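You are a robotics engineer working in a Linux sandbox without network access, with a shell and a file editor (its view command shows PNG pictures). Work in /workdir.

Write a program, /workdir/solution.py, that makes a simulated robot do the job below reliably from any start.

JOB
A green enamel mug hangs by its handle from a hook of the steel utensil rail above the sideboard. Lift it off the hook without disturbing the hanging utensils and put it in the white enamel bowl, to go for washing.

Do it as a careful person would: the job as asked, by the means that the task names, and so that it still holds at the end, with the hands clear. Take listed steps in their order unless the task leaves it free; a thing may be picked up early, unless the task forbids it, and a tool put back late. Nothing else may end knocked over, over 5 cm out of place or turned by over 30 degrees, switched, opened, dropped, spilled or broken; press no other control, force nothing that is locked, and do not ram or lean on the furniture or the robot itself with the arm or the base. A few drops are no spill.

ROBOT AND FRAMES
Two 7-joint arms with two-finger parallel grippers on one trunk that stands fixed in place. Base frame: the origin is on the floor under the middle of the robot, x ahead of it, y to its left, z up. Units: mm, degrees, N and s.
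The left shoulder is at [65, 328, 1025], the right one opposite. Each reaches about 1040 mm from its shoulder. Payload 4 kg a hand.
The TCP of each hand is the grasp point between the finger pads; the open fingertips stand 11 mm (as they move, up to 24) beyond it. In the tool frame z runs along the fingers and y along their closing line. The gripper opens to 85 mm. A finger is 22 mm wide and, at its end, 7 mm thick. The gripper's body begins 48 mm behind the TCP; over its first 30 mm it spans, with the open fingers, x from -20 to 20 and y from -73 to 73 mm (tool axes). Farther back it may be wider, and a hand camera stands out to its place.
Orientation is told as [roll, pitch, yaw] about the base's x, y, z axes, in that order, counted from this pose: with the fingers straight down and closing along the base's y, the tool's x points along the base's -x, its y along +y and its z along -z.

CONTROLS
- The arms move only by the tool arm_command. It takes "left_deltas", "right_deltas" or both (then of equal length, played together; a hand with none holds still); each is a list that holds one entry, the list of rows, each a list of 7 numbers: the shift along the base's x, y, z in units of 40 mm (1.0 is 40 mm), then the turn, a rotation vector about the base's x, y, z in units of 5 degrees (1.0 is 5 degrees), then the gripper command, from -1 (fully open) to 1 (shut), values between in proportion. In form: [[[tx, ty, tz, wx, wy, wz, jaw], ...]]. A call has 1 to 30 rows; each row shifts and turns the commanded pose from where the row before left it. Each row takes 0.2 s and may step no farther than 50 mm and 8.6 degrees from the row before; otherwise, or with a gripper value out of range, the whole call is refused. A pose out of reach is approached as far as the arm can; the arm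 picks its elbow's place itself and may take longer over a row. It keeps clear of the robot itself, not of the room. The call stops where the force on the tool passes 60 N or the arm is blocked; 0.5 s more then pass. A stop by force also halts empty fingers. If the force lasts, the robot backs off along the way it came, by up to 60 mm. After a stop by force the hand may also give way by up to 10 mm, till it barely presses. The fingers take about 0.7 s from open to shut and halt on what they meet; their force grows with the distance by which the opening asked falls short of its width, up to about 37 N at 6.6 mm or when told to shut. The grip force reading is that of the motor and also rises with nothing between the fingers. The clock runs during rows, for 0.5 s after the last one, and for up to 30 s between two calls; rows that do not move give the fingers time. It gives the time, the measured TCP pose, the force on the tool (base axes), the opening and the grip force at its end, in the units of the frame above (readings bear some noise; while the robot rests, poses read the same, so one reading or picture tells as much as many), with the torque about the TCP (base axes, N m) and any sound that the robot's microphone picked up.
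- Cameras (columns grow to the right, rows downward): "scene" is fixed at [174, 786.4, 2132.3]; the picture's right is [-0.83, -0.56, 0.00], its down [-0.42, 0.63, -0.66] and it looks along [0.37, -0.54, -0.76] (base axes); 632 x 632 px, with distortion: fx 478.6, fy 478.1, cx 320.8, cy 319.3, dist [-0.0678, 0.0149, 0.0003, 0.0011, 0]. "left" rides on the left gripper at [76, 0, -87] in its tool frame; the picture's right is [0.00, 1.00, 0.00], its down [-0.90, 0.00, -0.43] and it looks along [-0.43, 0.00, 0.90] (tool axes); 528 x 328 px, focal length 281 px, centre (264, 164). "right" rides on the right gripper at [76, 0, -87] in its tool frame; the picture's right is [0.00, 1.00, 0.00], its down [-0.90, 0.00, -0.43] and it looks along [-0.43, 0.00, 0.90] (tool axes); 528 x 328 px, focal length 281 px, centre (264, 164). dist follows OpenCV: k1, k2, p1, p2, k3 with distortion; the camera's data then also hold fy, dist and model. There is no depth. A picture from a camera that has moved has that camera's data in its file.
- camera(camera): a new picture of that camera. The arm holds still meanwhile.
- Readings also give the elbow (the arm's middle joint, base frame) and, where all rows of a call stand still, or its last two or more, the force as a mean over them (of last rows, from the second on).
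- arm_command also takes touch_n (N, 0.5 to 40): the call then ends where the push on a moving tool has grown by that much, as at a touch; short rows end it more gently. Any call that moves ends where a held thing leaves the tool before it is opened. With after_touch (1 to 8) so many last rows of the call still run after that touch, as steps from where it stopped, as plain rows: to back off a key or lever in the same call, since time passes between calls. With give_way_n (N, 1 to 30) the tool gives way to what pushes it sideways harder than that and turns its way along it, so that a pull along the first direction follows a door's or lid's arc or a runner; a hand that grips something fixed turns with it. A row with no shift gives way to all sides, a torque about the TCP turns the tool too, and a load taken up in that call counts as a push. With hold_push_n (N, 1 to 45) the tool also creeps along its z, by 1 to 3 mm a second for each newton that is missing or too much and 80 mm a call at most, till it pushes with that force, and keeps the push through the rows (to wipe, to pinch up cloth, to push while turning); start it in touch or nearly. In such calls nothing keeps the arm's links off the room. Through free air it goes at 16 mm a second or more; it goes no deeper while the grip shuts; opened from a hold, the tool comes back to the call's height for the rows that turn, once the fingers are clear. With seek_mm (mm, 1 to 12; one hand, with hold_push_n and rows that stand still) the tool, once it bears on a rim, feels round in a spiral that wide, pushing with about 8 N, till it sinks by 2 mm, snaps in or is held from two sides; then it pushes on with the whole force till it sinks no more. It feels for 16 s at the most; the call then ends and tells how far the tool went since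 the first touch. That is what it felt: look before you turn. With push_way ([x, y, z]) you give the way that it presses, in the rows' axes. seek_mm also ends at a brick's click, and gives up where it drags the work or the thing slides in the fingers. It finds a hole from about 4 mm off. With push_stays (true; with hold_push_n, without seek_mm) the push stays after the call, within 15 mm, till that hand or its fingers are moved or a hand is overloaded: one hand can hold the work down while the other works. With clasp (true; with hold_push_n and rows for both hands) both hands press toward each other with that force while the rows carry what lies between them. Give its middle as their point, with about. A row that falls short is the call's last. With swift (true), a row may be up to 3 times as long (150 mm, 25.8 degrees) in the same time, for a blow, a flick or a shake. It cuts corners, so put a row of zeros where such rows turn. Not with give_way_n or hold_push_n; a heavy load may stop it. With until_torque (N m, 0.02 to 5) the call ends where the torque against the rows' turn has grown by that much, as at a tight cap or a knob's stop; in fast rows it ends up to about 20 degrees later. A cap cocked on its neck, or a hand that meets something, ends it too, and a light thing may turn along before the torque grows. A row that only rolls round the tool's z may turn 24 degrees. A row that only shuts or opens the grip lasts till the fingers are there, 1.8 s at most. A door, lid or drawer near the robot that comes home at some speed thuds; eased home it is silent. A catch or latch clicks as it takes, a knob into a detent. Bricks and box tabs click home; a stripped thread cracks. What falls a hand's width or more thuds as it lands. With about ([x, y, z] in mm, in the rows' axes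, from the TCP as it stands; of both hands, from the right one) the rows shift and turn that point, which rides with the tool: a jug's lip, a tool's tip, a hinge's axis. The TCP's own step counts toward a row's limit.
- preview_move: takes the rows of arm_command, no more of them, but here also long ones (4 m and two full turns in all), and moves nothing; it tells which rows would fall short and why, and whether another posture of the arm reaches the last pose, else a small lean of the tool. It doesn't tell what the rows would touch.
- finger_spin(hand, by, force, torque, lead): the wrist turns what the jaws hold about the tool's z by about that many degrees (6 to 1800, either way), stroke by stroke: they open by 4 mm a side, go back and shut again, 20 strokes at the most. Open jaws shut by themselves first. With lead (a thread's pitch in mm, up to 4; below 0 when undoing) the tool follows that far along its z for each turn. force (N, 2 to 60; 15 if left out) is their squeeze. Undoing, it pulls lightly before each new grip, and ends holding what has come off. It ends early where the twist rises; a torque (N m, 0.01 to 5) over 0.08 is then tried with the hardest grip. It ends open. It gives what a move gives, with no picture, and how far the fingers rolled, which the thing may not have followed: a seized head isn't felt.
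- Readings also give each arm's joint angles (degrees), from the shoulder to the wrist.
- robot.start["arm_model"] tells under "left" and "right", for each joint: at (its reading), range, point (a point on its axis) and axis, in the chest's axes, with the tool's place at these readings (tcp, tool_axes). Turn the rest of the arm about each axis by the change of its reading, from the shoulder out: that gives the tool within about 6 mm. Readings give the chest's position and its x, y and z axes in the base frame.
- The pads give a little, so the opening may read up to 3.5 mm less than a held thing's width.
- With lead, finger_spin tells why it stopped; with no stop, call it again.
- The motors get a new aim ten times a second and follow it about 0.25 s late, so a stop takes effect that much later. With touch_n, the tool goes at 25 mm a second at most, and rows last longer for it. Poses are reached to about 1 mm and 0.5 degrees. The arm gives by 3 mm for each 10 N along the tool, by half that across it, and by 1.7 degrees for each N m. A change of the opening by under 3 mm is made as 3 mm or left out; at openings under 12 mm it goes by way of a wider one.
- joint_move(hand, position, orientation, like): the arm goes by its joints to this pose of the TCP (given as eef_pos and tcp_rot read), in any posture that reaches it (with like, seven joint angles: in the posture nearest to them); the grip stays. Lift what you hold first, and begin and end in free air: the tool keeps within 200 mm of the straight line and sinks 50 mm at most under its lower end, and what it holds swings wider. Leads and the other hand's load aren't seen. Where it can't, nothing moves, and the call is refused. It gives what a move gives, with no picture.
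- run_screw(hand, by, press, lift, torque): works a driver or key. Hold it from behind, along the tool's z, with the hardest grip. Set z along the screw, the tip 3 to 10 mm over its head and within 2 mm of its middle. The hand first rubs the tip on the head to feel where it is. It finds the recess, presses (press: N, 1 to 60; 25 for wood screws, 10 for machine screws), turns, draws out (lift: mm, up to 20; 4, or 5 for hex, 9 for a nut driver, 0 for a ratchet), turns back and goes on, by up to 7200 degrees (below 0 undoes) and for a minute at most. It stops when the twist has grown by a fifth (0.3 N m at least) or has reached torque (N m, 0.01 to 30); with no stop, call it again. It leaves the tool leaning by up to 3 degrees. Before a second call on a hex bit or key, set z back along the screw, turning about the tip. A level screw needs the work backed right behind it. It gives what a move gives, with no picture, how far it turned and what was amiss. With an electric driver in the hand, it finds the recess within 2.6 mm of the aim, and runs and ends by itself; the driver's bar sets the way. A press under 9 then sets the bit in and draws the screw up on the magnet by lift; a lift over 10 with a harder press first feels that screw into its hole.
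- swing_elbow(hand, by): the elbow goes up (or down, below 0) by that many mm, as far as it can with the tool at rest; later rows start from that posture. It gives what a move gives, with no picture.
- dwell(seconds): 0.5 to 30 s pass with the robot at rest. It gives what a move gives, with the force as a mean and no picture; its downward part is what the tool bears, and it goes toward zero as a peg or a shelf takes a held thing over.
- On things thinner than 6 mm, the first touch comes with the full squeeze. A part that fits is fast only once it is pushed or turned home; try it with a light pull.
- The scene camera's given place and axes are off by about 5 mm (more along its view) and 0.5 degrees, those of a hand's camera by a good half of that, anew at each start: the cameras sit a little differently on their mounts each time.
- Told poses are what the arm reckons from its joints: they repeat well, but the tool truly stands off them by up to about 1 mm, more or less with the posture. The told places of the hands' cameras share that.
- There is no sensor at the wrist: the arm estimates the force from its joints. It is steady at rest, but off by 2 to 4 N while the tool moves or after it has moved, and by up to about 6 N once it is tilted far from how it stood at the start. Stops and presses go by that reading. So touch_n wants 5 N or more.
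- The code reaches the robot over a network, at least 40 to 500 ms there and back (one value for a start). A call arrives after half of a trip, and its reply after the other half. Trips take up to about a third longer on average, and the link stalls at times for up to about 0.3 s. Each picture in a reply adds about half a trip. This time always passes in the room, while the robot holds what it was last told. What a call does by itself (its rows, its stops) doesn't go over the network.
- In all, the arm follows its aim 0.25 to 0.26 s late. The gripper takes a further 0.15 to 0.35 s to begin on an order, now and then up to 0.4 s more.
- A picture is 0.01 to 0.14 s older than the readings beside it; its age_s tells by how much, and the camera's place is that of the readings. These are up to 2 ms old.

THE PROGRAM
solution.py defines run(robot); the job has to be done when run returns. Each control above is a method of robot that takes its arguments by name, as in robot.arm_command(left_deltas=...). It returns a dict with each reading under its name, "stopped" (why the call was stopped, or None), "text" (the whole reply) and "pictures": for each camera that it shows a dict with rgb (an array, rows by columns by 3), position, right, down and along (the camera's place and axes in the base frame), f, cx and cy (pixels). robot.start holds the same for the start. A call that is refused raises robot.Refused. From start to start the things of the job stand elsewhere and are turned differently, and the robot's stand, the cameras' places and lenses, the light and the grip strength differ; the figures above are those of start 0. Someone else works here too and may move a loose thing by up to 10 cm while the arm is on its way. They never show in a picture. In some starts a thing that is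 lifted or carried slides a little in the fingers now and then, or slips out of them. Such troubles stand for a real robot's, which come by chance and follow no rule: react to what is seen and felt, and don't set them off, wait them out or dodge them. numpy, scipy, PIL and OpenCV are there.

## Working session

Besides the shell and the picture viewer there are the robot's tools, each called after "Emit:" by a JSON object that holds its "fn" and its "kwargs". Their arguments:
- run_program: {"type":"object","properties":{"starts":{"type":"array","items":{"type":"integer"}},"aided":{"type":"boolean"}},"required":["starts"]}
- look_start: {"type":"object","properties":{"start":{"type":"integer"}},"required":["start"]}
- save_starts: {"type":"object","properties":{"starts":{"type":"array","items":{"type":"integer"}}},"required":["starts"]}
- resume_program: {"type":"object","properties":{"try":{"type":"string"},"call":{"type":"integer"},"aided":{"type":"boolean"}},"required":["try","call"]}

Start 0 reads:
clock: 0.0
left_eef_pos: [373.5, 335.2, 1129.4]
left_tcp_rot: [0.0, 0.0, 0.0]
left_force: [0.0, 0.0, 0.0]
left_ft_torque: [0.0, 0.0, 0.0]
left_width: 85.0
left_finger_force: 0.0
left_joint angles: [110.7, -35.1, 65.3, 92.8, 32.2, 101.5, 137.2]
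left_elbow: [152.1, 548.9, 1373.0]
right_eef_pos: [472.7, -485.4, 1130.0]
right_tcp_rot: [0.0, -0.1, 0.1]
right_force: [0.0, 0.0, 0.0]
right_ft_torque: [0.0, 0.0, 0.0]
right_width: 85.0
right_finger_force: 0.0
right_joint angles: [11.5, 21.1, 50.8, 71.4, -16.3, 94.6, -144.0]
right_elbow: [214.9, -306.0, 1414.8]
chest position: [0.1, 0.0, 1024.9]
chest axes: [[1.0, 0.0, 0.0], [0.0, 1.0, 0.0], [0.0, 0.0, 1.0]]
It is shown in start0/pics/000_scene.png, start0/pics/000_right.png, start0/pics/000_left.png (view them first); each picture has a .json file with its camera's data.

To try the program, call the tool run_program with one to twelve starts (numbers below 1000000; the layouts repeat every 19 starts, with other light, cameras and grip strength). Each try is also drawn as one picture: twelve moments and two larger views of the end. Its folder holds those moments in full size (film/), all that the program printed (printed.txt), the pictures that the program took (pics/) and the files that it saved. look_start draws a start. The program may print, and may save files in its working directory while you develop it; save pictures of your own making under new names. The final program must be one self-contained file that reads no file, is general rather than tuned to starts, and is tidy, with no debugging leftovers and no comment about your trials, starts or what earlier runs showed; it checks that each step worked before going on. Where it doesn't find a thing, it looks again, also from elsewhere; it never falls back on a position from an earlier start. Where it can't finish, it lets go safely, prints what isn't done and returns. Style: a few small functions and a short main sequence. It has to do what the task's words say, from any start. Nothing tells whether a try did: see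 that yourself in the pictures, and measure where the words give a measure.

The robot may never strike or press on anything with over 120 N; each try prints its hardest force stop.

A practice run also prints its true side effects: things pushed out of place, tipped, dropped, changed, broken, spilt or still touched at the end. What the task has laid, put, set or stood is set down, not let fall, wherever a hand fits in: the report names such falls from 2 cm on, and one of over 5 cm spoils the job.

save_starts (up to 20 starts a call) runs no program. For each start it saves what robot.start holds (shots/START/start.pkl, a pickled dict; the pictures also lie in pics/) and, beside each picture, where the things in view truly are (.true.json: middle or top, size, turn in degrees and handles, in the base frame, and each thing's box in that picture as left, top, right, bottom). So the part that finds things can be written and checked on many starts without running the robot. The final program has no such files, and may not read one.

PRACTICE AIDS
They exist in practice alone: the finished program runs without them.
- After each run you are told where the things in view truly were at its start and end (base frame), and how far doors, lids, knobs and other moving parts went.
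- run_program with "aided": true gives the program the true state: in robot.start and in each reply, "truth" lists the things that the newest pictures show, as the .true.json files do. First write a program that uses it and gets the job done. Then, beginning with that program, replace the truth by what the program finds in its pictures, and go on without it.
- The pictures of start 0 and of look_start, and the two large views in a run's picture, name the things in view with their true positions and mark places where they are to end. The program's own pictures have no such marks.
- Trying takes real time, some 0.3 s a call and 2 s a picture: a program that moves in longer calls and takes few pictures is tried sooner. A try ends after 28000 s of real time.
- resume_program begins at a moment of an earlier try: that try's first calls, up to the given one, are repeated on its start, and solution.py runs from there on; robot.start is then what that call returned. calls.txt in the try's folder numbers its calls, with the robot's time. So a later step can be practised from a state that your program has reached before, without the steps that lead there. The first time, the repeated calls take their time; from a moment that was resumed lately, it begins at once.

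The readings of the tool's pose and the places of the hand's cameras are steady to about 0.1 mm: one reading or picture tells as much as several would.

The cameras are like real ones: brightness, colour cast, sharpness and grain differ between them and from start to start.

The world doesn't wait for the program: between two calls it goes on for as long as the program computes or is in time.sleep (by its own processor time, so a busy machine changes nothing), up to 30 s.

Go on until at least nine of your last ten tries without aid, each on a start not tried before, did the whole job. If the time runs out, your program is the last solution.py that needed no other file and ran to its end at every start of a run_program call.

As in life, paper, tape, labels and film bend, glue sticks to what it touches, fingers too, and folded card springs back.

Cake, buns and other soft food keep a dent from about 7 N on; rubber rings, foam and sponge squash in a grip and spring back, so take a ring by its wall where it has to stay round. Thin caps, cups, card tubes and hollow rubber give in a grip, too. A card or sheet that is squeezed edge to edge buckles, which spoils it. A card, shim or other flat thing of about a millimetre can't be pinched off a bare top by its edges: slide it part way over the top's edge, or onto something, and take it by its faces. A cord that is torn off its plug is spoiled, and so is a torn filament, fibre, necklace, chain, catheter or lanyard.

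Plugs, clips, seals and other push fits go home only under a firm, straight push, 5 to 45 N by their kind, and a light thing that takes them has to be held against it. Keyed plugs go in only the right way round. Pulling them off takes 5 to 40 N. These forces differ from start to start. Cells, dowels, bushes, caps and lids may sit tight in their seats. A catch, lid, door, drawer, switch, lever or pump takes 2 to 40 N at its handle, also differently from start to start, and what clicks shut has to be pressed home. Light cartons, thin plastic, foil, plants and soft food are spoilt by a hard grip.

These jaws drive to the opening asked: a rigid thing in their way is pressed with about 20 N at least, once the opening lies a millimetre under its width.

```bash
cd /workdir; ls -laR . | head -50; for f in start0/pics/*.json; do echo $f; cat $f; echo; done; nproc; free -g; python3 -V; pip list 2>/dev/null
```

```text
.:
total 16
drwxr-xr-x  4 agent agent 4096 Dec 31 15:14 .
drwxr-xr-x 22 root  root  4096 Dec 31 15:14 ..
drwxr-xr-x  2 agent agent 4096 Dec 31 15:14 pics
drwxr-xr-x  3 agent agent 4096 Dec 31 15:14 start0

./pics:
total 8
drwxr-xr-x 2 agent agent 4096 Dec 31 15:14 .
drwxr-xr-x 4 agent agent 4096 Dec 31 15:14 ..

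./start0:
total 12
drwxr-xr-x 3 agent agent 4096 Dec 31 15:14 .
drwxr-xr-x 4 agent agent 4096 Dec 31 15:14 ..
drwxr-xr-x 2 agent agent 4096 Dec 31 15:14 pics

./start0/pics:
total 1148
drwxr-xr-x 2 agent agent   4096 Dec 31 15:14 .
drwxr-xr-x 3 agent agent   4096 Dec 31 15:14 ..
-rw-r--r-- 1 agent agent    192 Jan  1  1970 000_left.json
-rw-r--r-- 1 agent agent 264511 Jan  1  1970 000_left.png
-rw-r--r-- 1 agent agent    194 Jan  1  1970 000_right.json
-rw-r--r-- 1 agent agent 225708 Jan  1  1970 000_right.png
-rw-r--r-- 1 agent agent    275 Jan  1  1970 000_scene.json
-rw-r--r-- 1 agent agent 658987 Jan  1  1970 000_scene.png
start0/pics/000_left.json
{"position": [297.7, 334.9, 1215.4], "right": [-0.001, 1.0, 0.0009], "down": [0.9031, 0.0005, 0.4295], "along": [0.4295, 0.0013, -0.9031], "f": 280.9, "cx": 264.0, "cy": 164.0, "age_s": 0.023}
start0/pics/000_right.json
{"position": [397.0, -485.5, 1216.6], "right": [-0.0028, 1.0, 0.0004], "down": [0.9022, 0.0024, 0.4313], "along": [0.4313, 0.0016, -0.9022], "f": 280.9, "cx": 264.0, "cy": 164.0, "age_s": 0.036}
start0/pics/000_scene.json
{"position": [174.0, 786.4, 2132.3], "right": [-0.8301, -0.5576, 0.0], "down": [-0.4211, 0.6269, -0.6555], "along": [0.3655, -0.5442, -0.7552], "f": 478.6, "cx": 320.8, "cy": 319.3, "fy": 478.1, "dist": [-0.0678, 0.0149, 0.0003, 0.0011, 0], "model": "radial", "age_s": 0.115}
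2
               total        used        free      shared  buff/cache   available
Mem:               3           0           3           0           0           3
Swap:              0           0           0
Python 3.13.15
```

View /workdir/start0/pics/000_scene.png

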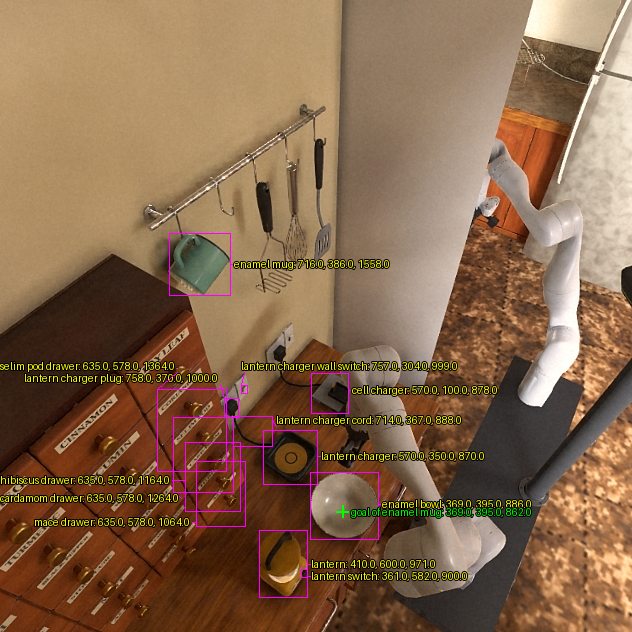

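View /workdir/start0/pics/000_right.png

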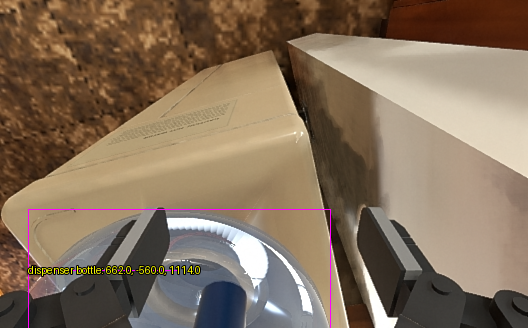

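View /workdir/start0/pics/000_left.png

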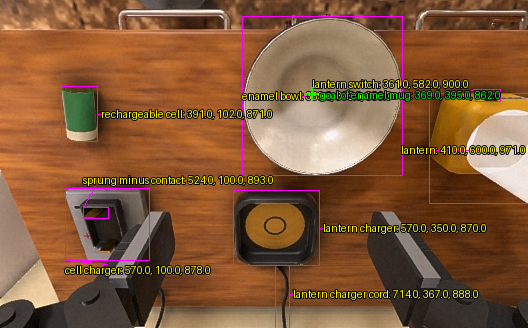

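Emit:
{"fn": "save_starts", "kwargs": {"starts": [0,1,2,3,4,5,6,7,8,9,10,11,12,13,14,15,16,17,18]}}

```text
shots/0: start.pkl, pics/000_scene.true.json, pics/000_right.true.json, pics/000_left.true.json
shots/1: start.pkl, pics/000_scene.true.json, pics/000_right.true.json, pics/000_left.true.json
shots/2: start.pkl, pics/000_scene.true.json, pics/000_right.true.json, pics/000_left.true.json
shots/3: start.pkl, pics/000_scene.true.json, pics/000_right.true.json, pics/000_left.true.json
shots/4: start.pkl, pics/000_scene.true.json, pics/000_right.true.json, pics/000_left.true.json
shots/5: start.pkl, pics/000_scene.true.json, pics/000_right.true.json, pics/000_left.true.json
shots/6: start.pkl, pics/000_scene.true.json, pics/000_right.true.json, pics/000_left.true.json
shots/7: start.pkl, pics/000_scene.true.json, pics/000_right.true.json, pics/000_left.true.json
shots/8: start.pkl, pics/000_scene.true.json, pics/000_right.true.json, pics/000_left.true.json
shots/9: start.pkl, pics/000_scene.true.json, pics/000_right.true.json, pics/000_left.true.json
shots/10: start.pkl, pics/000_scene.true.json, pics/000_right.true.json, pics/000_left.true.json
shots/11: start.pkl, pics/000_scene.true.json, pics/000_right.true.json, pics/000_left.true.json
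shots/12: start.pkl, pics/000_scene.true.json, pics/000_right.true.json, pics/000_left.true.json
shots/13: start.pkl, pics/000_scene.true.json, pics/000_right.true.json, pics/000_left.true.json
shots/14: start.pkl, pics/000_scene.true.json, pics/000_right.true.json, pics/000_left.true.json
shots/15: start.pkl, pics/000_scene.true.json, pics/000_right.true.json, pics/000_left.true.json
shots/16: start.pkl, pics/000_scene.true.json, pics/000_right.true.json, pics/000_left.true.json
shots/17: start.pkl, pics/000_scene.true.json, pics/000_right.true.json, pics/000_left.true.json
shots/18: start.pkl, pics/000_scene.true.json, pics/000_right.true.json, pics/000_left.true.json
```

```bash
cd /workdir; ls -R shots/0; cat shots/0/pics/000_scene.true.json; echo; python3 -c "
import pickle,numpy as np
s=pickle.load(open('shots/0/start.pkl','rb'))
for k,v in s.items():
    if k=='pictures':
        for c,p in v.items(): print(c,{a:(b if a!='rgb' else b.shape) for a,b in p.items()})
    else: print(k,':',v)
import scipy,cv2,PIL; print(scipy.__version__,cv2.__version__,np.__version__)
try:
    import matplotlib; print('mpl')
except Exception as e: print(e)
"
python3 -c "
import json
for i in range(19):
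    t=json.load(open(f'/workdir/shots/{i}/pics/000_scene.true.json'))
    print(i, [ (x) for x in (t if isinstance(t,list) else t.items()) if 'enamel' in str(x)])
"
```

```text
shots/0:
pics
start.pkl

shots/0/pics:
000_left.json
000_left.png
000_left.true.json
000_right.json
000_right.png
000_right.true.json
000_scene.json
000_scene.png
000_scene.true.json
{"time_s": 0.0, "things": [{"name": "enamel mug", "centre": [716.0, 386.0, 1558.0], "size": [117.0, 78.0, 82.0], "yaw": 89.0, "tilt": 69, "foot_top_z": [1488.0, 1628.0], "handles": [[716.0, 400.0, 1608.0]], "box": [169, 233, 230, 295]}, {"name": "enamel bowl", "centre": [369.0, 395.0, 886.0], "size": [170.0, 162.0, 61.0], "yaw": 90.0, "tilt": 0, "foot_top_z": [855.0, 916.0], "box": [310, 472, 378, 539]}, {"name": "dispenser bottle", "centre": [662.0, -560.0, 1114.0], "size": [274.0, 274.0, 439.0], "yaw": -115.0, "tilt": 0, "foot_top_z": [895.0, 1334.0]}, {"name": "lantern charger", "centre": [570.0, 350.0, 870.0], "size": [125.0, 125.0, 30.0], "yaw": -90.0, "tilt": 0, "foot_top_z": [855.0, 885.0], "box": [263, 430, 317, 484]}, {"name": "lantern", "centre": [410.0, 600.0, 971.0], "size": [92.0, 92.0, 233.0], "yaw": -90.0, "tilt": 0, "foot_top_z": [855.0, 1088.0], "handles": [[410.0, 600.0, 1080.0]], "box": [259, 530, 307, 597]}, {"name": "lantern switch", "centre": [361.0, 582.0, 900.0], "moves": "turns", "axis": [0.0, -1.0, 0.0], "pivot": [365.0, 582.0, 899.0], "now": -9.0, "shut_open": [-9.0, 9.0], "box": [301, 569, 307, 577]}, {"name": "rechargeable cell", "centre": [391.0, 102.0, 871.0], "size": [63.0, 33.0, 33.0], "yaw": -10.0, "tilt": 9, "foot_top_z": [852.0, 890.0]}, {"name": "hibiscus drawer", "centre": [635.0, 578.0, 1164.0], "handles": [[557.0, 578.0, 1160.0]], "moves": "slides", "axis": [-1.0, 0.0, 0.0], "now":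 0.0, "shut_open": [0.0, 117.0], "box": [185, 442, 240, 511]}, {"name": "mace drawer", "centre": [635.0, 578.0, 1064.0], "handles": [[557.0, 578.0, 1060.0]], "moves": "slides", "axis": [-1.0, 0.0, 0.0], "now": 0.0, "shut_open": [0.0, 117.0], "box": [196, 461, 245, 526]}, {"name": "sprung minus contact", "centre": [524.0, 100.0, 893.0], "moves": "slides", "axis": [-1.0, 0.0, 0.0], "now": -0.0, "shut_open": [0.0, 4.0]}, {"name": "cardamom drawer", "centre": [635.0, 578.0, 1264.0], "handles": [[557.0, 578.0, 1260.0]], "moves": "slides", "axis": [-1.0, 0.0, 0.0], "now": 0.0, "shut_open": [0.0, 117.0], "box": [173, 417, 233, 492]}, {"name": "lantern charger plug", "centre": [758.0, 370.0, 1000.0], "size": [36.0, 40.0, 43.0], "yaw": -90.0, "tilt": 90, "foot_top_z": [980.0, 1020.0], "box": [224, 398, 238, 417]}, {"name": "cell charger", "centre": [570.0, 100.0, 878.0], "size": [110.0, 130.0, 46.0], "yaw": -90.0, "tilt": 0, "foot_top_z": [855.0, 901.0], "box": [311, 373, 348, 413]}, {"name": "lantern charger wall switch", "centre": [757.0, 304.0, 999.0], "moves": "turns", "axis": [0.0, -1.0, 0.0], "pivot": [761.0, 304.0, 1000.0], "now": 9.0, "shut_open": [-9.0, 9.0], "box": [241, 385, 247, 393]}, {"name": "lantern charger cord", "centre": [714.0, 367.0, 888.0], "corners": [[750.0, 368.0, 898.0], [750.0, 368.0, 913.0], [633.0, 350.0, 867.0], [633.0, 350.0, 867.0]], "top_z": 970.0, "box": [233, 416, 272, 446]}, {"name": "selim pod drawer", "centre": [635.0, 578.0, 1364.0], "handles": [[557.0, 578.0, 1360.0]], "moves": "slides", "axis": [-1.0, 0.0, 0.0], "now": 0.0, "shut_open": [0.0, 117.0], "box": [157, 389, 226, 471]}]}
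stopped : None
text : clock: 0.0
left_eef_pos: [373.5, 335.2, 1129.4]
left_tcp_rot: [0.0, 0.0, 0.0]
left_force: [0.0, 0.0, 0.0]
left_ft_torque: [0.0, 0.0, 0.0]
left_width: 85.0
left_finger_force: 0.0
left_joint angles: [110.7, -35.1, 65.3, 92.8, 32.2, 101.5, 137.2]
left_elbow: [152.1, 548.9, 1373.0]
right_eef_pos: [472.7, -485.4, 1130.0]
right_tcp_rot: [0.0, -0.1, 0.1]
right_force: [0.0, 0.0, 0.0]
right_ft_torque: [0.0, 0.0, 0.0]
right_width: 85.0
right_finger_force: 0.0
right_joint angles: [11.5, 21.1, 50.8, 71.4, -16.3, 94.6, -144.0]
right_elbow: [214.9, -306.0, 1414.8]
chest position: [0.1, 0.0, 1024.9]
chest axes: [[1.0, 0.0, 0.0], [0.0, 1.0, 0.0], [0.0, 0.0, 1.0]]
clock : 0.0
left_eef_pos : [373.5, 335.2, 1129.4]
left_tcp_rot : [0.0, 0.0, 0.0]
left_force : [0.0, 0.0, 0.0]
left_ft_torque : [0.0, 0.0, 0.0]
left_width : 85.0
left_finger_force : 0.0
left_joint angles : [110.7, -35.1, 65.3, 92.8, 32.2, 101.5, 137.2]
left_elbow : [152.1, 548.9, 1373.0]
right_eef_pos : [472.7, -485.4, 1130.0]
right_tcp_rot : [0.0, -0.1, 0.1]
right_force : [0.0, 0.0, 0.0]
right_ft_torque : [0.0, 0.0, 0.0]
right_width : 85.0
right_finger_force : 0.0
right_joint angles : [11.5, 21.1, 50.8, 71.4, -16.3, 94.6, -144.0]
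right_elbow : [214.9, -306.0, 1414.8]
chest position : [0.1, 0.0, 1024.9]
chest axes : [[1.0, 0.0, 0.0], [0.0, 1.0, 0.0], [0.0, 0.0, 1.0]]
scene {'position': array([ 174. ,  786.4, 2132.3]), 'right': array([-0.8301, -0.5576,  0.    ]), 'down': array([-0.4211,  0.6269, -0.6555]), 'along': array([ 0.3655, -0.5442, -0.7552]), 'f': 478.6, 'cx': 320.8, 'cy': 319.3, 'fy': 478.1, 'dist': array([-0.0678,  0.0149,  0.0003,  0.0011,  0.    ]), 'model': 'radial', 'age_s': 0.115, 'rgb': (632, 632, 3)}
right {'position': array([ 397. , -485.5, 1216.6]), 'right': array([-2.8e-03,  1.0e+00,  4.0e-04]), 'down': array([0.9022, 0.0024, 0.4313]), 'along': array([ 0.4313,  0.0016, -0.9022]), 'f': 280.9, 'cx': 264.0, 'cy': 164.0, 'age_s': 0.036, 'rgb': (328, 528, 3)}
left {'position': array([ 297.7,  334.9, 1215.4]), 'right': array([-1.e-03,  1.e+00,  9.e-04]), 'down': array([9.031e-01, 5.000e-04, 4.295e-01]), 'along': array([ 0.4295,  0.0013, -0.9031]), 'f': 280.9, 'cx': 264.0, 'cy': 164.0, 'age_s': 0.023, 'rgb': (328, 528, 3)}
arm_model : {'left': {'at': [110.68, -35.07, 65.29, 92.81, 32.18, 101.54, 137.16], 'range': [[-175.0, 175.0], [-126.0, 126.0], [-175.0, 175.0], [2.0, 145.0], [-175.0, 175.0], [-117.0, 117.0], [-175.0, 175.0]], 'point': [[60.0, 330.0, -128.4], [65.0, 328.1, 0.0], [113.7, 438.9, 172.2], [152.2, 548.5, 347.7], [297.7, 406.1, 392.7], [373.7, 335.4, 413.8], [373.5, 335.3, 246.4]], 'axis': [[0.0, 0.0, -1.0], [0.9356, -0.3531, 0.0], [0.2029, 0.5375, 0.8185], [0.6537, 0.548, -0.5219], [0.7182, -0.6665, 0.1998], [0.6802, 0.733, -0.0002], [-0.0003, 0.0001, -1.0]], 'slides': [False, False, False, False, False, False, False], 'tcp': [373.5, 335.3, 104.3], 'tool_axes': [[-1.0, 0.0004, 0.0003], [0.0004, 1.0, 0.0001], [-0.0003, 0.0001, -1.0]]}, 'right': {'at': [11.54, 21.13, 50.82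, 71.4, -16.31, 94.57, -143.96], 'range': [[-175.0, 175.0], [-126.0, 126.0], [-175.0, 175.0], [2.0, 145.0], [-175.0, 175.0], [-117.0, 117.0], [-175.0, 175.0]], 'point': [[60.0, -330.0, -128.4], [61.1, -335.3, 0.0], [136.6, -326.3, 196.2], [214.7, -306.3, 390.7], [386.5, -423.4, 405.9], [472.1, -485.3, 414.6], [472.5, -485.2, 247.2]], 'axis': [[0.0, 0.0, 1.0], [-0.2, 0.9798, 0.0], [-0.3532, -0.0721, -0.9328], [0.5821, 0.7636, -0.2794], [-0.8068, 0.5852, -0.0817], [0.5871, 0.8095, 0.0005], [-0.0019, 0.0007, 1.0]], 'slides': [False, False, False, False, False, False, False], 'tcp': [472.8, -485.3, 105.1], 'tool_axes': [[-1.0, -0.0015, -0.0019], [-0.0015, 1.0, -0.0007], [0.0019, -0.0007, -1.0]]}}
1.16.1 4.12.0 2.3.5
No module named 'matplotlib'
0 [('things', [{'name': 'enamel mug', 'centre': [716.0, 386.0, 1558.0], 'size': [117.0, 78.0, 82.0], 'yaw': 89.0, 'tilt': 69, 'foot_top_z': [1488.0, 1628.0], 'handles': [[716.0, 400.0, 1608.0]], 'box': [169, 233, 230, 295]}, {'name': 'enamel bowl', 'centre': [369.0, 395.0, 886.0], 'size': [170.0, 162.0, 61.0], 'yaw': 90.0, 'tilt': 0, 'foot_top_z': [855.0, 916.0], 'box': [310, 472, 378, 539]}, {'name': 'dispenser bottle', 'centre': [662.0, -560.0, 1114.0], 'size': [274.0, 274.0, 439.0], 'yaw': -115.0, 'tilt': 0, 'foot_top_z': [895.0, 1334.0]}, {'name': 'lantern charger', 'centre': [570.0, 350.0, 870.0], 'size': [125.0, 125.0, 30.0], 'yaw': -90.0, 'tilt': 0, 'foot_top_z': [855.0, 885.0], 'box': [263, 430, 317, 484]}, {'name': 'lantern', 'centre': [410.0, 600.0, 971.0], 'size': [92.0, 92.0, 233.0], 'yaw': -90.0, 'tilt': 0, 'foot_top_z': [855.0, 1088.0], 'handles': [[410.0, 600.0, 1080.0]], 'box': [259, 530, 307, 597]}, {'name': 'lantern switch', 'centre': [361.0, 582.0, 900.0], 'moves': 'turns', 'axis': [0.0, -1.0, 0.0], 'pivot': [365.0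, 582.0, 899.0], 'now': -9.0, 'shut_open': [-9.0, 9.0], 'box': [301, 569, 307, 577]}, {'name': 'rechargeable cell', 'centre': [391.0, 102.0, 871.0], 'size': [63.0, 33.0, 33.0], 'yaw': -10.0, 'tilt': 9, 'foot_top_z': [852.0, 890.0]}, {'name': 'hibiscus drawer', 'centre': [635.0, 578.0, 1164.0], 'handles': [[557.0, 578.0, 1160.0]], 'moves': 'slides', 'axis': [-1.0, 0.0, 0.0], 'now': 0.0, 'shut_open': [0.0, 117.0], 'box': [185, 442, 240, 511]}, {'name': 'mace drawer', 'centre': [635.0, 578.0, 1064.0], 'handles': [[557.0, 578.0, 1060.0]], 'moves': 'slides', 'axis': [-1.0, 0.0, 0.0], 'now': 0.0, 'shut_open': [0.0, 117.0], 'box': [196, 461, 245, 526]}, {'name': 'sprung minus contact', 'centre': [524.0, 100.0, 893.0], 'moves': 'slides', 'axis': [-1.0, 0.0, 0.0], 'now': -0.0, 'shut_open': [0.0, 4.0]}, {'name': 'cardamom drawer', 'centre': [635.0, 578.0, 1264.0], 'handles': [[557.0, 578.0, 1260.0]], 'moves': 'slides', 'axis': [-1.0, 0.0, 0.0], 'now': 0.0, 'shut_open': [0.0, 117.0], 'box': [173, 417, 233, 492]}, {'name': 'lantern charger plug', 'centre': [758.0, 370.0, 1000.0], 'size': [36.0, 40.0, 43.0], 'yaw': -90.0, 'tilt': 90, 'foot_top_z': [980.0, 1020.0], 'box': [224, 398, 238, 417]}, {'name': 'cell charger', 'centre': [570.0, 100.0, 878.0], 'size': [110.0, 130.0, 46.0], 'yaw': -90.0, 'tilt': 0, 'foot_top_z': [855.0, 901.0], 'box': [311, 373, 348, 413]}, {'name': 'lantern charger wall switch', 'centre': [757.0, 304.0, 999.0], 'moves': 'turns', 'axis': [0.0, -1.0, 0.0], 'pivot': [761.0, 304.0, 1000.0], 'now': 9.0, 'shut_open': [-9.0, 9.0], 'box': [241, 385, 247, 393]}, {'name': 'lantern charger cord', 'centre': [714.0, 367.0, 888.0], 'corners': [[750.0, 368.0, 898.0], [750.0, 368.0, 913.0], [633.0, 350.0, 867.0], [633.0, 350.0, 867.0]], 'top_z': 970.0, 'box': [233, 416, 272,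 446]}, {'name': 'selim pod drawer', 'centre': [635.0, 578.0, 1364.0], 'handles': [[557.0, 578.0, 1360.0]], 'moves': 'slides', 'axis': [-1.0, 0.0, 0.0], 'now': 0.0, 'shut_open': [0.0, 117.0], 'box': [157, 389, 226, 471]}])]
1 [('things', [{'name': 'enamel mug', 'centre': [666.0, 386.0, 1558.0], 'size': [117.0, 78.0, 82.0], 'yaw': 89.0, 'tilt': 69, 'foot_top_z': [1488.0, 1628.0], 'handles': [[666.0, 400.0, 1608.0]], 'box': [143, 200, 194, 252]}, {'name': 'enamel bowl', 'centre': [320.0, 455.0, 886.0], 'size': [170.0, 162.0, 61.0], 'yaw': -176.0, 'tilt': 0, 'foot_top_z': [855.0, 916.0], 'box': [165, 476, 231, 539]}, {'name': 'dispenser bottle', 'centre': [612.0, -560.0, 1114.0], 'size': [274.0, 274.0, 439.0], 'yaw': -115.0, 'tilt': 0, 'foot_top_z': [895.0, 1334.0], 'box': [489, 234, 557, 354]}, {'name': 'lantern charger', 'centre': [520.0, 350.0, 870.0], 'size': [125.0, 125.0, 30.0], 'yaw': -90.0, 'tilt': 0, 'foot_top_z': [855.0, 885.0], 'box': [203, 421, 249, 466]}, {'name': 'hibiscus drawer', 'centre': [585.0, 578.0, 1164.0], 'handles': [[507.0, 578.0, 1160.0]], 'moves': 'slides', 'axis': [-1.0, 0.0, 0.0], 'now': 0.0, 'shut_open': [0.0, 117.0], 'box': [90, 373, 153, 413]}, {'name': 'mace drawer', 'centre': [585.0, 578.0, 1064.0], 'handles': [[507.0, 578.0, 1060.0]], 'moves': 'slides', 'axis': [-1.0, 0.0, 0.0], 'now': 0.0, 'shut_open': [0.0, 117.0], 'box': [102, 399, 162, 436]}, {'name': 'lantern', 'centre': [360.0, 600.0, 971.0], 'size': [92.0, 92.0, 233.0], 'yaw': -90.0, 'tilt': 0, 'foot_top_z': [855.0, 1088.0], 'handles': [[360.0, 600.0, 1080.0]], 'box': [108, 469, 164, 534]}, {'name': 'lantern switch', 'centre': [311.0, 582.0, 900.0], 'moves': 'turns', 'axis': [0.0, -1.0, 0.0], 'pivot': [315.0, 582.0, 899.0], 'now': -9.0, 'shut_open': [-9.0, 9.0], 'box': [148, 521, 155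, 528]}, {'name': 'sprung minus contact', 'centre': [474.0, 100.0, 893.0], 'moves': 'slides', 'axis': [-1.0, 0.0, 0.0], 'now': -0.0, 'shut_open': [0.0, 4.0]}, {'name': 'cardamom drawer', 'centre': [585.0, 578.0, 1264.0], 'handles': [[507.0, 578.0, 1260.0]], 'moves': 'slides', 'axis': [-1.0, 0.0, 0.0], 'now': 0.0, 'shut_open': [0.0, 117.0], 'box': [77, 345, 144, 389]}, {'name': 'rechargeable cell', 'centre': [341.0, 102.0, 871.0], 'size': [63.0, 33.0, 33.0], 'yaw': -10.0, 'tilt': 9, 'foot_top_z': [852.0, 890.0], 'box': [321, 474, 330, 485]}, {'name': 'lantern charger plug', 'centre': [708.0, 370.0, 1000.0], 'size': [36.0, 40.0, 43.0], 'yaw': -90.0, 'tilt': 90, 'foot_top_z': [980.0, 1020.0], 'box': [198, 368, 202, 381]}, {'name': 'lantern charger cord', 'centre': [664.0, 367.0, 888.0], 'corners': [[700.0, 368.0, 898.0], [700.0, 368.0, 913.0], [583.0, 350.0, 867.0], [583.0, 350.0, 867.0]], 'top_z': 970.0}, {'name': 'cell charger', 'centre': [520.0, 100.0, 878.0], 'size': [110.0, 130.0, 46.0], 'yaw': -90.0, 'tilt': 0, 'foot_top_z': [855.0, 901.0], 'box': [284, 412, 304, 437]}, {'name': 'cell charger plug', 'centre': [708.0, 150.0, 1000.0], 'size': [36.0, 40.0, 43.0], 'yaw': -90.0, 'tilt': 90, 'foot_top_z': [980.0, 1020.0], 'box': [269, 352, 281, 367]}, {'name': 'selim pod drawer', 'centre': [585.0, 578.0, 1364.0], 'handles': [[507.0, 578.0, 1360.0]], 'moves': 'slides', 'axis': [-1.0, 0.0, 0.0], 'now': 0.0, 'shut_open': [0.0, 117.0], 'box': [62, 314, 134, 361]}])]
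2 [('things', [{'name': 'enamel mug', 'centre': [666.0, 337.0, 1558.0], 'size': [117.0, 78.0, 82.0], 'yaw': 89.0, 'tilt': 69, 'foot_top_z': [1488.0, 1628.0], 'handles': [[666.0, 350.0, 1608.0]], 'box': [122, 207, 172, 261]}, {'name': 'enamel bowl', 'centre': [318.0, 238.0, 886.0], 'size': [170.0, 162.0, 61.0], 'yaw': -77.0, 'tilt': 0, 'foot_top_z': [855.0, 916.0], 'box': [229, 490, 299, 550]}, {'name': 'hibiscus drawer', 'centre': [585.0, 528.0, 1164.0], 'handles': [[507.0, 528.0, 1160.0]], 'moves': 'slides', 'axis': [-1.0, 0.0, 0.0], 'now': 0.0, 'shut_open': [0.0, 117.0], 'box': [68, 401, 135, 453]}, {'name': 'lantern', 'centre': [360.0, 550.0, 971.0], 'size': [92.0, 92.0, 233.0], 'yaw': -90.0, 'tilt': 0, 'foot_top_z': [855.0, 1088.0], 'handles': [[360.0, 550.0, 1080.0]], 'box': [102, 507, 161, 593]}, {'name': 'mace drawer', 'centre': [585.0, 528.0, 1064.0], 'handles': [[507.0, 528.0, 1060.0]], 'moves': 'slides', 'axis': [-1.0, 0.0, 0.0], 'now': 0.0, 'shut_open': [0.0, 117.0], 'box': [78, 433, 137, 484]}, {'name': 'lantern charger', 'centre': [520.0, 300.0, 870.0], 'size': [125.0, 125.0, 30.0], 'yaw': -90.0, 'tilt': 0, 'foot_top_z': [855.0, 885.0], 'box': [183, 462, 238, 508]}, {'name': 'lantern switch', 'centre': [311.0, 532.0, 900.0], 'moves': 'turns', 'axis': [0.0, -1.0, 0.0], 'pivot': [315.0, 532.0, 899.0], 'now': -9.0, 'shut_open': [-9.0, 9.0], 'box': [145, 569, 153, 580]}, {'name': 'cardamom drawer', 'centre': [585.0, 528.0, 1264.0], 'handles': [[507.0, 528.0, 1260.0]], 'moves': 'slides', 'axis': [-1.0, 0.0, 0.0], 'now': 0.0, 'shut_open': [0.0, 117.0], 'box': [58, 366, 128, 420]}, {'name': 'dispenser bottle', 'centre': [612.0, -610.0, 1114.0], 'size': [274.0, 274.0, 439.0], 'yaw': -115.0, 'tilt': 0, 'foot_top_z': [895.0, 1334.0], 'box': [475, 230, 514, 325]}, {'name':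 'selim pod drawer', 'centre': [585.0, 528.0, 1364.0], 'handles': [[507.0, 528.0, 1360.0]], 'moves': 'slides', 'axis': [-1.0, 0.0, 0.0], 'now': 0.0, 'shut_open': [0.0, 117.0], 'box': [48, 327, 120, 383]}, {'name': 'lantern charger cord', 'centre': [664.0, 317.0, 888.0], 'corners': [[700.0, 318.0, 898.0], [700.0, 318.0, 913.0], [583.0, 300.0, 867.0], [583.0, 300.0, 867.0]], 'top_z': 970.0, 'box': [182, 455, 199, 469]}, {'name': 'sprung minus contact', 'centre': [474.0, 50.0, 893.0], 'moves': 'slides', 'axis': [-1.0, 0.0, 0.0], 'now': -0.0, 'shut_open': [0.0, 4.0], 'box': [298, 451, 304, 461]}, {'name': 'rechargeable cell', 'centre': [341.0, 52.0, 871.0], 'size': [63.0, 33.0, 33.0], 'yaw': -10.0, 'tilt': 9, 'foot_top_z': [852.0, 890.0], 'box': [315, 481, 335, 507]}, {'name': 'lemon grass drawer', 'centre': [585.0, 663.0, 1164.0], 'handles': [[507.0, 663.0, 1160.0]], 'moves': 'slides', 'axis': [-1.0, 0.0, 0.0], 'now': 0.0, 'shut_open': [0.0, 117.0], 'box': [4, 420, 78, 475]}, {'name': 'garlic drawer', 'centre': [585.0, 663.0, 1064.0], 'handles': [[507.0, 663.0, 1060.0]], 'moves': 'slides', 'axis': [-1.0, 0.0, 0.0], 'now': 0.0, 'shut_open': [0.0, 117.0], 'box': [17, 453, 86, 506]}, {'name': 'star anise drawer', 'centre': [585.0, 663.0, 1264.0], 'handles': [[507.0, 663.0, 1260.0]], 'moves': 'slides', 'axis': [-1.0, 0.0, 0.0], 'now': 0.0, 'shut_open': [0.0, 117.0], 'box': [-5, 384, 68, 441]}])]
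< truncated lines 64-75 >
...pen': [0.0, 117.0], 'box': [133, 413, 206, 479]}, {'name': 'dispenser bottle', 'centre': [612.0, -610.0, 1114.0], 'size': [274.0, 274.0, 439.0], 'yaw': -115.0, 'tilt': 0, 'foot_top_z': [895.0, 1334.0]}, {'name': 'lantern charger plug', 'centre': [708.0, 320.0, 1000.0], 'size': [36.0, 40.0, 43.0], 'yaw': -90.0, 'tilt': 90, 'foot_top_z': [980.0, 1020.0], 'box': [221, 390, 237, 408]}, {'name': 'lantern charger wall switch', 'centre': [707.0, 254.0, 999.0], 'moves': 'turns', 'axis': [0.0, -1.0, 0.0], 'pivot': [711.0, 254.0, 1000.0], 'now': 9.0, 'shut_open': [-9.0, 9.0], 'box': [244, 379, 249, 386]}, {'name': 'selim pod drawer', 'centre': [585.0, 528.0, 1364.0], 'handles': [[507.0, 528.0, 1360.0]], 'moves': 'slides', 'axis': [-1.0, 0.0, 0.0], 'now': 0.0, 'shut_open': [0.0, 117.0], 'box': [116, 386, 197, 458]}, {'name': 'lantern charger cord', 'centre': [664.0, 317.0, 888.0], 'corners': [[700.0, 318.0, 898.0], [700.0, 318.0, 913.0], [583.0, 300.0, 867.0], [583.0, 300.0, 867.0]], 'top_z': 970.0, 'box': [230, 407, 265, 445]}, {'name': 'sprung minus contact', 'centre': [474.0, 50.0, 893.0], 'moves': 'slides', 'axis': [-1.0, 0.0, 0.0], 'now': -0.0, 'shut_open': [0.0, 4.0]}, {'name': 'rechargeable cell', 'centre': [341.0, 52.0, 871.0], 'size': [63.0, 33.0, 33.0], 'yaw': -10.0, 'tilt': 9, 'foot_top_z': [852.0, 890.0], 'box': [380, 436, 403, 461]}, {'name': 'lemon grass drawer', 'centre': [585.0, 663.0, 1164.0], 'handles': [[507.0, 663.0, 1160.0]], 'moves': 'slides', 'axis': [-1.0, 0.0, 0.0], 'now': 0.0, 'shut_open': [0.0, 117.0], 'box': [89, 479, 163, 542]}])]
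15 [('things', [{'name': 'enamel mug', 'centre': [709.0, -516.0, 1558.0], 'size': [117.0, 78.0, 82.0], 'yaw': 44.0, 'tilt': 69, 'foot_top_z': [1488.0, 1628.0], 'handles': [[718.0, -507.0, 1608.0]], 'box': [155, 201, 192, 233]}, {'name': 'enamel bowl', 'centre': [537.0, -250.0, 886.0], 'size': [170.0, 162.0, 61.0], 'yaw': 47.0, 'tilt': 0, 'foot_top_z': [855.0, 916.0], 'box': [258, 428, 316, 477]}, {'name': 'rechargeable cell', 'centre': [278.0, -487.0, 871.0], 'size': [63.0, 33.0, 33.0], 'yaw': -55.0, 'tilt': 9, 'foot_top_z': [852.0, 890.0], 'box': [316, 377, 335, 392]}, {'name': 'sprung minus contact', 'centre': [370.0, -582.0, 893.0], 'moves': 'slides', 'axis': [-0.71, 0.71, 0.0], 'now': -0.0, 'shut_open': [0.0, 4.0]}, {'name': 'lantern charger', 'centre': [580.0, -438.0, 870.0], 'size': [125.0, 125.0, 30.0], 'yaw': -135.0, 'tilt': 0, 'foot_top_z': [855.0, 885.0], 'box': [227, 405, 273, 443]}, {'name': 'lantern', 'centre': [643.0, -148.0, 971.0], 'size': [92.0, 92.0, 233.0], 'yaw': -135.0, 'tilt': 0, 'foot_top_z': [855.0, 1088.0], 'handles': [[643.0, -148.0, 1080.0]], 'box': [246, 442, 287, 519]}, {'name': 'lantern switch', 'centre': [596.0, -127.0, 900.0], 'moves': 'turns', 'axis': [-0.71, -0.71, 0.0], 'pivot': [599.0, -129.0, 899.0], 'now': -9.0, 'shut_open': [-9.0, 9.0], 'box': [283, 490, 289, 498]}, {'name': 'cell charger', 'centre': [403.0, -615.0, 878.0], 'size': [110.0, 130.0, 46.0], 'yaw': -135.0, 'tilt': 0, 'foot_top_z': [855.0, 901.0], 'box': [256, 362, 300, 390]}, {'name': 'hibiscus drawer', 'centre': [787.0, -324.0, 1164.0], 'handles': [[732.0, -268.0, 1160.0]], 'moves': 'slides', 'axis': [-0.71, 0.71, 0.0], 'now': 0.0, 'shut_open': [0.0, 117.0], 'box': [183, 375, 215, 437]}, {'name': 'mace drawer', 'centre': [787.0, -324.0, 1064.0], 'handles': [[732.0, -268.0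, 1060.0]], 'moves': 'slides', 'axis': [-0.71, 0.71, 0.0], 'now': 0.0, 'shut_open': [0.0, 117.0], 'box': [190, 402, 220, 463]}, {'name': 'match drawer', 'centre': [387.0, -462.0, 721.0], 'handles': [[261.0, -336.0, 736.0]], 'moves': 'slides', 'axis': [-0.71, 0.71, 0.0], 'now': 0.0, 'shut_open': [0.0, 281.0], 'box': [321, 390, 357, 501]}, {'name': 'cardamom drawer', 'centre': [787.0, -324.0, 1264.0], 'handles': [[732.0, -268.0, 1260.0]], 'moves': 'slides', 'axis': [-0.71, 0.71, 0.0], 'now': 0.0, 'shut_open': [0.0, 117.0], 'box': [176, 343, 210, 408]}, {'name': 'cell charger plug', 'centre': [571.0, -712.0, 1000.0], 'size': [36.0, 40.0, 43.0], 'yaw': -135.0, 'tilt': 90, 'foot_top_z': [980.0, 1020.0], 'box': [218, 338, 229, 354]}, {'name': 'lantern charger cord', 'centre': [694.0, -529.0, 888.0], 'corners': [[720.0, -553.0, 898.0], [720.0, -553.0, 913.0], [624.0, -483.0, 867.0], [624.0, -483.0, 867.0]], 'top_z': 970.0}])]
16 [('things', [{'name': 'enamel mug', 'centre': [666.0, 337.0, 1558.0], 'size': [117.0, 78.0, 82.0], 'yaw': 89.0, 'tilt': 69, 'foot_top_z': [1488.0, 1628.0], 'handles': [[666.0, 350.0, 1608.0]], 'box': [284, 200, 334, 251]}, {'name': 'enamel bowl', 'centre': [337.0, 331.0, 886.0], 'size': [170.0, 162.0, 61.0], 'yaw': -6.0, 'tilt': 0, 'foot_top_z': [855.0, 916.0], 'box': [254, 464, 320, 528]}, {'name': 'hibiscus drawer', 'centre': [585.0, 528.0, 1164.0], 'handles': [[507.0, 528.0, 1160.0]], 'moves': 'slides', 'axis': [-1.0, 0.0, 0.0], 'now': 0.0, 'shut_open': [0.0, 117.0], 'box': [196, 353, 249, 383]}, {'name': 'lantern', 'centre': [360.0, 550.0, 971.0], 'size': [92.0, 92.0, 233.0], 'yaw': -90.0, 'tilt': 0, 'foot_top_z': [855.0, 1088.0], 'handles': [[360.0, 550.0, 1080.0]], 'box': [190, 442, 232, 497]}, {'name': 'mace drawer', 'centre': [585.0, 528.0, 1064.0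], 'handles': [[507.0, 528.0, 1060.0]], 'moves': 'slides', 'axis': [-1.0, 0.0, 0.0], 'now': 0.0, 'shut_open': [0.0, 117.0], 'box': [202, 376, 233, 397]}, {'name': 'lantern charger', 'centre': [520.0, 300.0, 870.0], 'size': [125.0, 125.0, 30.0], 'yaw': -90.0, 'tilt': 0, 'foot_top_z': [855.0, 885.0], 'box': [288, 420, 335, 466]}, {'name': 'lantern switch', 'centre': [311.0, 532.0, 900.0], 'moves': 'turns', 'axis': [0.0, -1.0, 0.0], 'pivot': [315.0, 532.0, 899.0], 'now': -9.0, 'shut_open': [-9.0, 9.0], 'box': [209, 489, 215, 496]}, {'name': 'cardamom drawer', 'centre': [585.0, 528.0, 1264.0], 'handles': [[507.0, 528.0, 1260.0]], 'moves': 'slides', 'axis': [-1.0, 0.0, 0.0], 'now': 0.0, 'shut_open': [0.0, 117.0], 'box': [188, 328, 248, 361]}, {'name': 'dispenser bottle', 'centre': [612.0, -610.0, 1114.0], 'size': [274.0, 274.0, 439.0], 'yaw': -115.0, 'tilt': 0, 'foot_top_z': [895.0, 1334.0], 'box': [640, 469, 648, 480]}, {'name': 'lantern charger plug', 'centre': [708.0, 320.0, 1000.0], 'size': [36.0, 40.0, 43.0], 'yaw': -90.0, 'tilt': 90, 'foot_top_z': [980.0, 1020.0], 'box': [310, 359, 323, 375]}, {'name': 'lantern charger wall switch', 'centre': [707.0, 254.0, 999.0], 'moves': 'turns', 'axis': [0.0, -1.0, 0.0], 'pivot': [711.0, 254.0, 1000.0], 'now': 9.0, 'shut_open': [-9.0, 9.0], 'box': [337, 364, 342, 370]}, {'name': 'selim pod drawer', 'centre': [585.0, 528.0, 1364.0], 'handles': [[507.0, 528.0, 1360.0]], 'moves': 'slides', 'axis': [-1.0, 0.0, 0.0], 'now': 0.0, 'shut_open': [0.0, 117.0], 'box': [180, 298, 244, 335]}, {'name': 'lantern charger cord', 'centre': [664.0, 317.0, 888.0], 'corners': [[700.0, 318.0, 898.0], [700.0, 318.0, 913.0], [583.0, 300.0, 867.0], [583.0, 300.0, 867.0]], 'top_z': 970.0, 'box': [311, 374, 318, 422]}, {'name': 'sprung minus contact', 'centre':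 [474.0, 50.0, 893.0], 'moves': 'slides', 'axis': [-1.0, 0.0, 0.0], 'now': -0.0, 'shut_open': [0.0, 4.0], 'box': [394, 467, 401, 472]}, {'name': 'rechargeable cell', 'centre': [341.0, 52.0, 871.0], 'size': [63.0, 33.0, 33.0], 'yaw': -10.0, 'tilt': 9, 'foot_top_z': [852.0, 890.0], 'box': [382, 505, 401, 532]}, {'name': 'lemon grass drawer', 'centre': [585.0, 663.0, 1164.0], 'handles': [[507.0, 663.0, 1160.0]], 'moves': 'slides', 'axis': [-1.0, 0.0, 0.0], 'now': 0.0, 'shut_open': [0.0, 117.0], 'box': [145, 345, 201, 375]}])]
17 [('things', [{'name': 'enamel mug', 'centre': [716.0, -313.0, 1558.0], 'size': [117.0, 78.0, 82.0], 'yaw': 89.0, 'tilt': 69, 'foot_top_z': [1488.0, 1628.0], 'handles': [[716.0, -300.0, 1608.0]], 'box': [418, 228, 477, 298]}, {'name': 'enamel bowl', 'centre': [361.0, -318.0, 886.0], 'size': [170.0, 162.0, 61.0], 'yaw': 91.0, 'tilt': 0, 'foot_top_z': [855.0, 916.0], 'box': [224, 499, 302, 565]}, {'name': 'basil drawer', 'centre': [635.0, 283.0, 1164.0], 'handles': [[557.0, 283.0, 1160.0]], 'moves': 'slides', 'axis': [-1.0, 0.0, 0.0], 'now': 0.0, 'shut_open': [0.0, 117.0], 'box': [290, 256, 306, 308]}, {'name': 'vanilla drawer', 'centre': [635.0, 283.0, 1064.0], 'handles': [[557.0, 283.0, 1060.0]], 'moves': 'slides', 'axis': [-1.0, 0.0, 0.0], 'now': 0.0, 'shut_open': [0.0, 117.0], 'box': [291, 287, 306, 337]}, {'name': 'sesame drawer', 'centre': [635.0, 418.0, 1164.0], 'handles': [[557.0, 418.0, 1160.0]], 'moves': 'slides', 'axis': [-1.0, 0.0, 0.0], 'now': 0.0, 'shut_open': [0.0, 117.0], 'box': [281, 234, 296, 282]}, {'name': 'tamarind drawer', 'centre': [635.0, 418.0, 1064.0], 'handles': [[557.0, 418.0, 1060.0]], 'moves': 'slides', 'axis': [-1.0, 0.0, 0.0], 'now': 0.0, 'shut_open': [0.0, 117.0], 'box': [282, 263, 296, 310]}, {'name': 'dried shrimp drawer',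 'centre': [635.0, 283.0, 1264.0], 'handles': [[557.0, 283.0, 1260.0]], 'moves': 'slides', 'axis': [-1.0, 0.0, 0.0], 'now': 0.0, 'shut_open': [0.0, 117.0], 'box': [290, 223, 306, 276]}, {'name': 'locust bean drawer', 'centre': [635.0, 418.0, 1264.0], 'handles': [[557.0, 418.0, 1260.0]], 'moves': 'slides', 'axis': [-1.0, 0.0, 0.0], 'now': 0.0, 'shut_open': [0.0, 117.0], 'box': [280, 203, 295, 251]}, {'name': 'lantern', 'centre': [410.0, -100.0, 971.0], 'size': [92.0, 92.0, 233.0], 'yaw': -90.0, 'tilt': 0, 'foot_top_z': [855.0, 1088.0], 'handles': [[410.0, -100.0, 1080.0]], 'box': [248, 416, 288, 485]}, {'name': 'lantern switch', 'centre': [361.0, -118.0, 900.0], 'moves': 'turns', 'axis': [0.0, -1.0, 0.0], 'pivot': [365.0, -118.0, 899.0], 'now': -9.0, 'shut_open': [-9.0, 9.0], 'box': [247, 463, 251, 472]}, {'name': 'mint drawer', 'centre': [635.0, 148.0, 1164.0], 'handles': [[557.0, 148.0, 1160.0]], 'moves': 'slides', 'axis': [-1.0, 0.0, 0.0], 'now': 0.0, 'shut_open': [0.0, 117.0], 'box': [301, 282, 317, 337]}, {'name': 'allspice drawer', 'centre': [635.0, 148.0, 1064.0], 'handles': [[557.0, 148.0, 1060.0]], 'moves': 'slides', 'axis': [-1.0, 0.0, 0.0], 'now': 0.0, 'shut_open': [0.0, 117.0], 'box': [301, 314, 317, 366]}, {'name': 'lantern charger', 'centre': [570.0, -350.0, 870.0], 'size': [125.0, 125.0, 30.0], 'yaw': -90.0, 'tilt': 0, 'foot_top_z': [855.0, 885.0], 'box': [326, 508, 388, 565]}, {'name': 'hibiscus drawer', 'centre': [635.0, -122.0, 1164.0], 'handles': [[557.0, -122.0, 1160.0]], 'moves': 'slides', 'axis': [-1.0, 0.0, 0.0], 'now': 0.0, 'shut_open': [0.0, 117.0], 'box': [325, 345, 355, 407]}, {'name': 'mustard seed drawer', 'centre': [635.0, 553.0, 1164.0], 'handles': [[557.0, 553.0, 1160.0]], 'moves': 'slides', 'axis': [-1.0, 0.0, 0.0], 'now': 0.0, 'shut_open':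 [0.0, 117.0], 'box': [273, 214, 286, 259]}, {'name': 'mace drawer', 'centre': [635.0, -122.0, 1064.0], 'handles': [[557.0, -122.0, 1060.0]], 'moves': 'slides', 'axis': [-1.0, 0.0, 0.0], 'now': 0.0, 'shut_open': [0.0, 117.0], 'box': [324, 380, 354, 438]}])]
18 [('things', [{'name': 'enamel mug', 'centre': [709.0, -516.0, 1558.0], 'size': [117.0, 78.0, 82.0], 'yaw': 44.0, 'tilt': 69, 'foot_top_z': [1488.0, 1628.0], 'handles': [[718.0, -507.0, 1608.0]], 'box': [173, 191, 208, 227]}, {'name': 'enamel bowl', 'centre': [441.0, -302.0, 886.0], 'size': [170.0, 162.0, 61.0], 'yaw': -53.0, 'tilt': 0, 'foot_top_z': [855.0, 916.0], 'box': [284, 414, 343, 459]}, {'name': 'rechargeable cell', 'centre': [278.0, -487.0, 871.0], 'size': [63.0, 33.0, 33.0], 'yaw': -55.0, 'tilt': 9, 'foot_top_z': [852.0, 890.0], 'box': [330, 387, 351, 403]}, {'name': 'sprung minus contact', 'centre': [370.0, -582.0, 893.0], 'moves': 'slides', 'axis': [-0.71, 0.71, 0.0], 'now': -0.0, 'shut_open': [0.0, 4.0]}, {'name': 'lantern charger', 'centre': [580.0, -438.0, 870.0], 'size': [125.0, 125.0, 30.0], 'yaw': -135.0, 'tilt': 0, 'foot_top_z': [855.0, 885.0], 'box': [231, 408, 280, 445]}, {'name': 'lantern', 'centre': [643.0, -148.0, 971.0], 'size': [92.0, 92.0, 233.0], 'yaw': -135.0, 'tilt': 0, 'foot_top_z': [855.0, 1088.0], 'handles': [[643.0, -148.0, 1080.0]], 'box': [240, 433, 283, 517]}, {'name': 'lantern switch', 'centre': [596.0, -127.0, 900.0], 'moves': 'turns', 'axis': [-0.71, -0.71, 0.0], 'pivot': [599.0, -129.0, 899.0], 'now': -9.0, 'shut_open': [-9.0, 9.0], 'box': [278, 489, 284, 497]}, {'name': 'cell charger', 'centre': [403.0, -615.0, 878.0], 'size': [110.0, 130.0, 46.0], 'yaw': -135.0, 'tilt': 0, 'foot_top_z': [855.0, 901.0], 'box': [268, 368, 316, 398]}, {'name': 'hibiscus drawer', 'centre': [787.0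, -324.0, 1164.0], 'handles': [[732.0, -268.0, 1160.0]], 'moves': 'slides', 'axis': [-0.71, 0.71, 0.0], 'now': 0.0, 'shut_open': [0.0, 117.0], 'box': [184, 361, 218, 420]}, {'name': 'mace drawer', 'centre': [787.0, -324.0, 1064.0], 'handles': [[732.0, -268.0, 1060.0]], 'moves': 'slides', 'axis': [-0.71, 0.71, 0.0], 'now': 0.0, 'shut_open': [0.0, 117.0], 'box': [188, 392, 221, 450]}, {'name': 'match drawer', 'centre': [387.0, -462.0, 721.0], 'handles': [[261.0, -336.0, 736.0]], 'moves': 'slides', 'axis': [-0.71, 0.71, 0.0], 'now': 0.0, 'shut_open': [0.0, 281.0], 'box': [322, 399, 376, 515]}, {'name': 'cardamom drawer', 'centre': [787.0, -324.0, 1264.0], 'handles': [[732.0, -268.0, 1260.0]], 'moves': 'slides', 'axis': [-0.71, 0.71, 0.0], 'now': 0.0, 'shut_open': [0.0, 117.0], 'box': [179, 329, 214, 389]}, {'name': 'cell charger plug', 'centre': [571.0, -712.0, 1000.0], 'size': [36.0, 40.0, 43.0], 'yaw': -135.0, 'tilt': 90, 'foot_top_z': [980.0, 1020.0], 'box': [230, 337, 242, 354]}, {'name': 'lantern charger cord', 'centre': [694.0, -529.0, 888.0], 'corners': [[720.0, -553.0, 898.0], [720.0, -553.0, 913.0], [624.0, -483.0, 867.0], [624.0, -483.0, 867.0]], 'top_z': 970.0, 'box': [218, 420, 235, 424]}])]
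```

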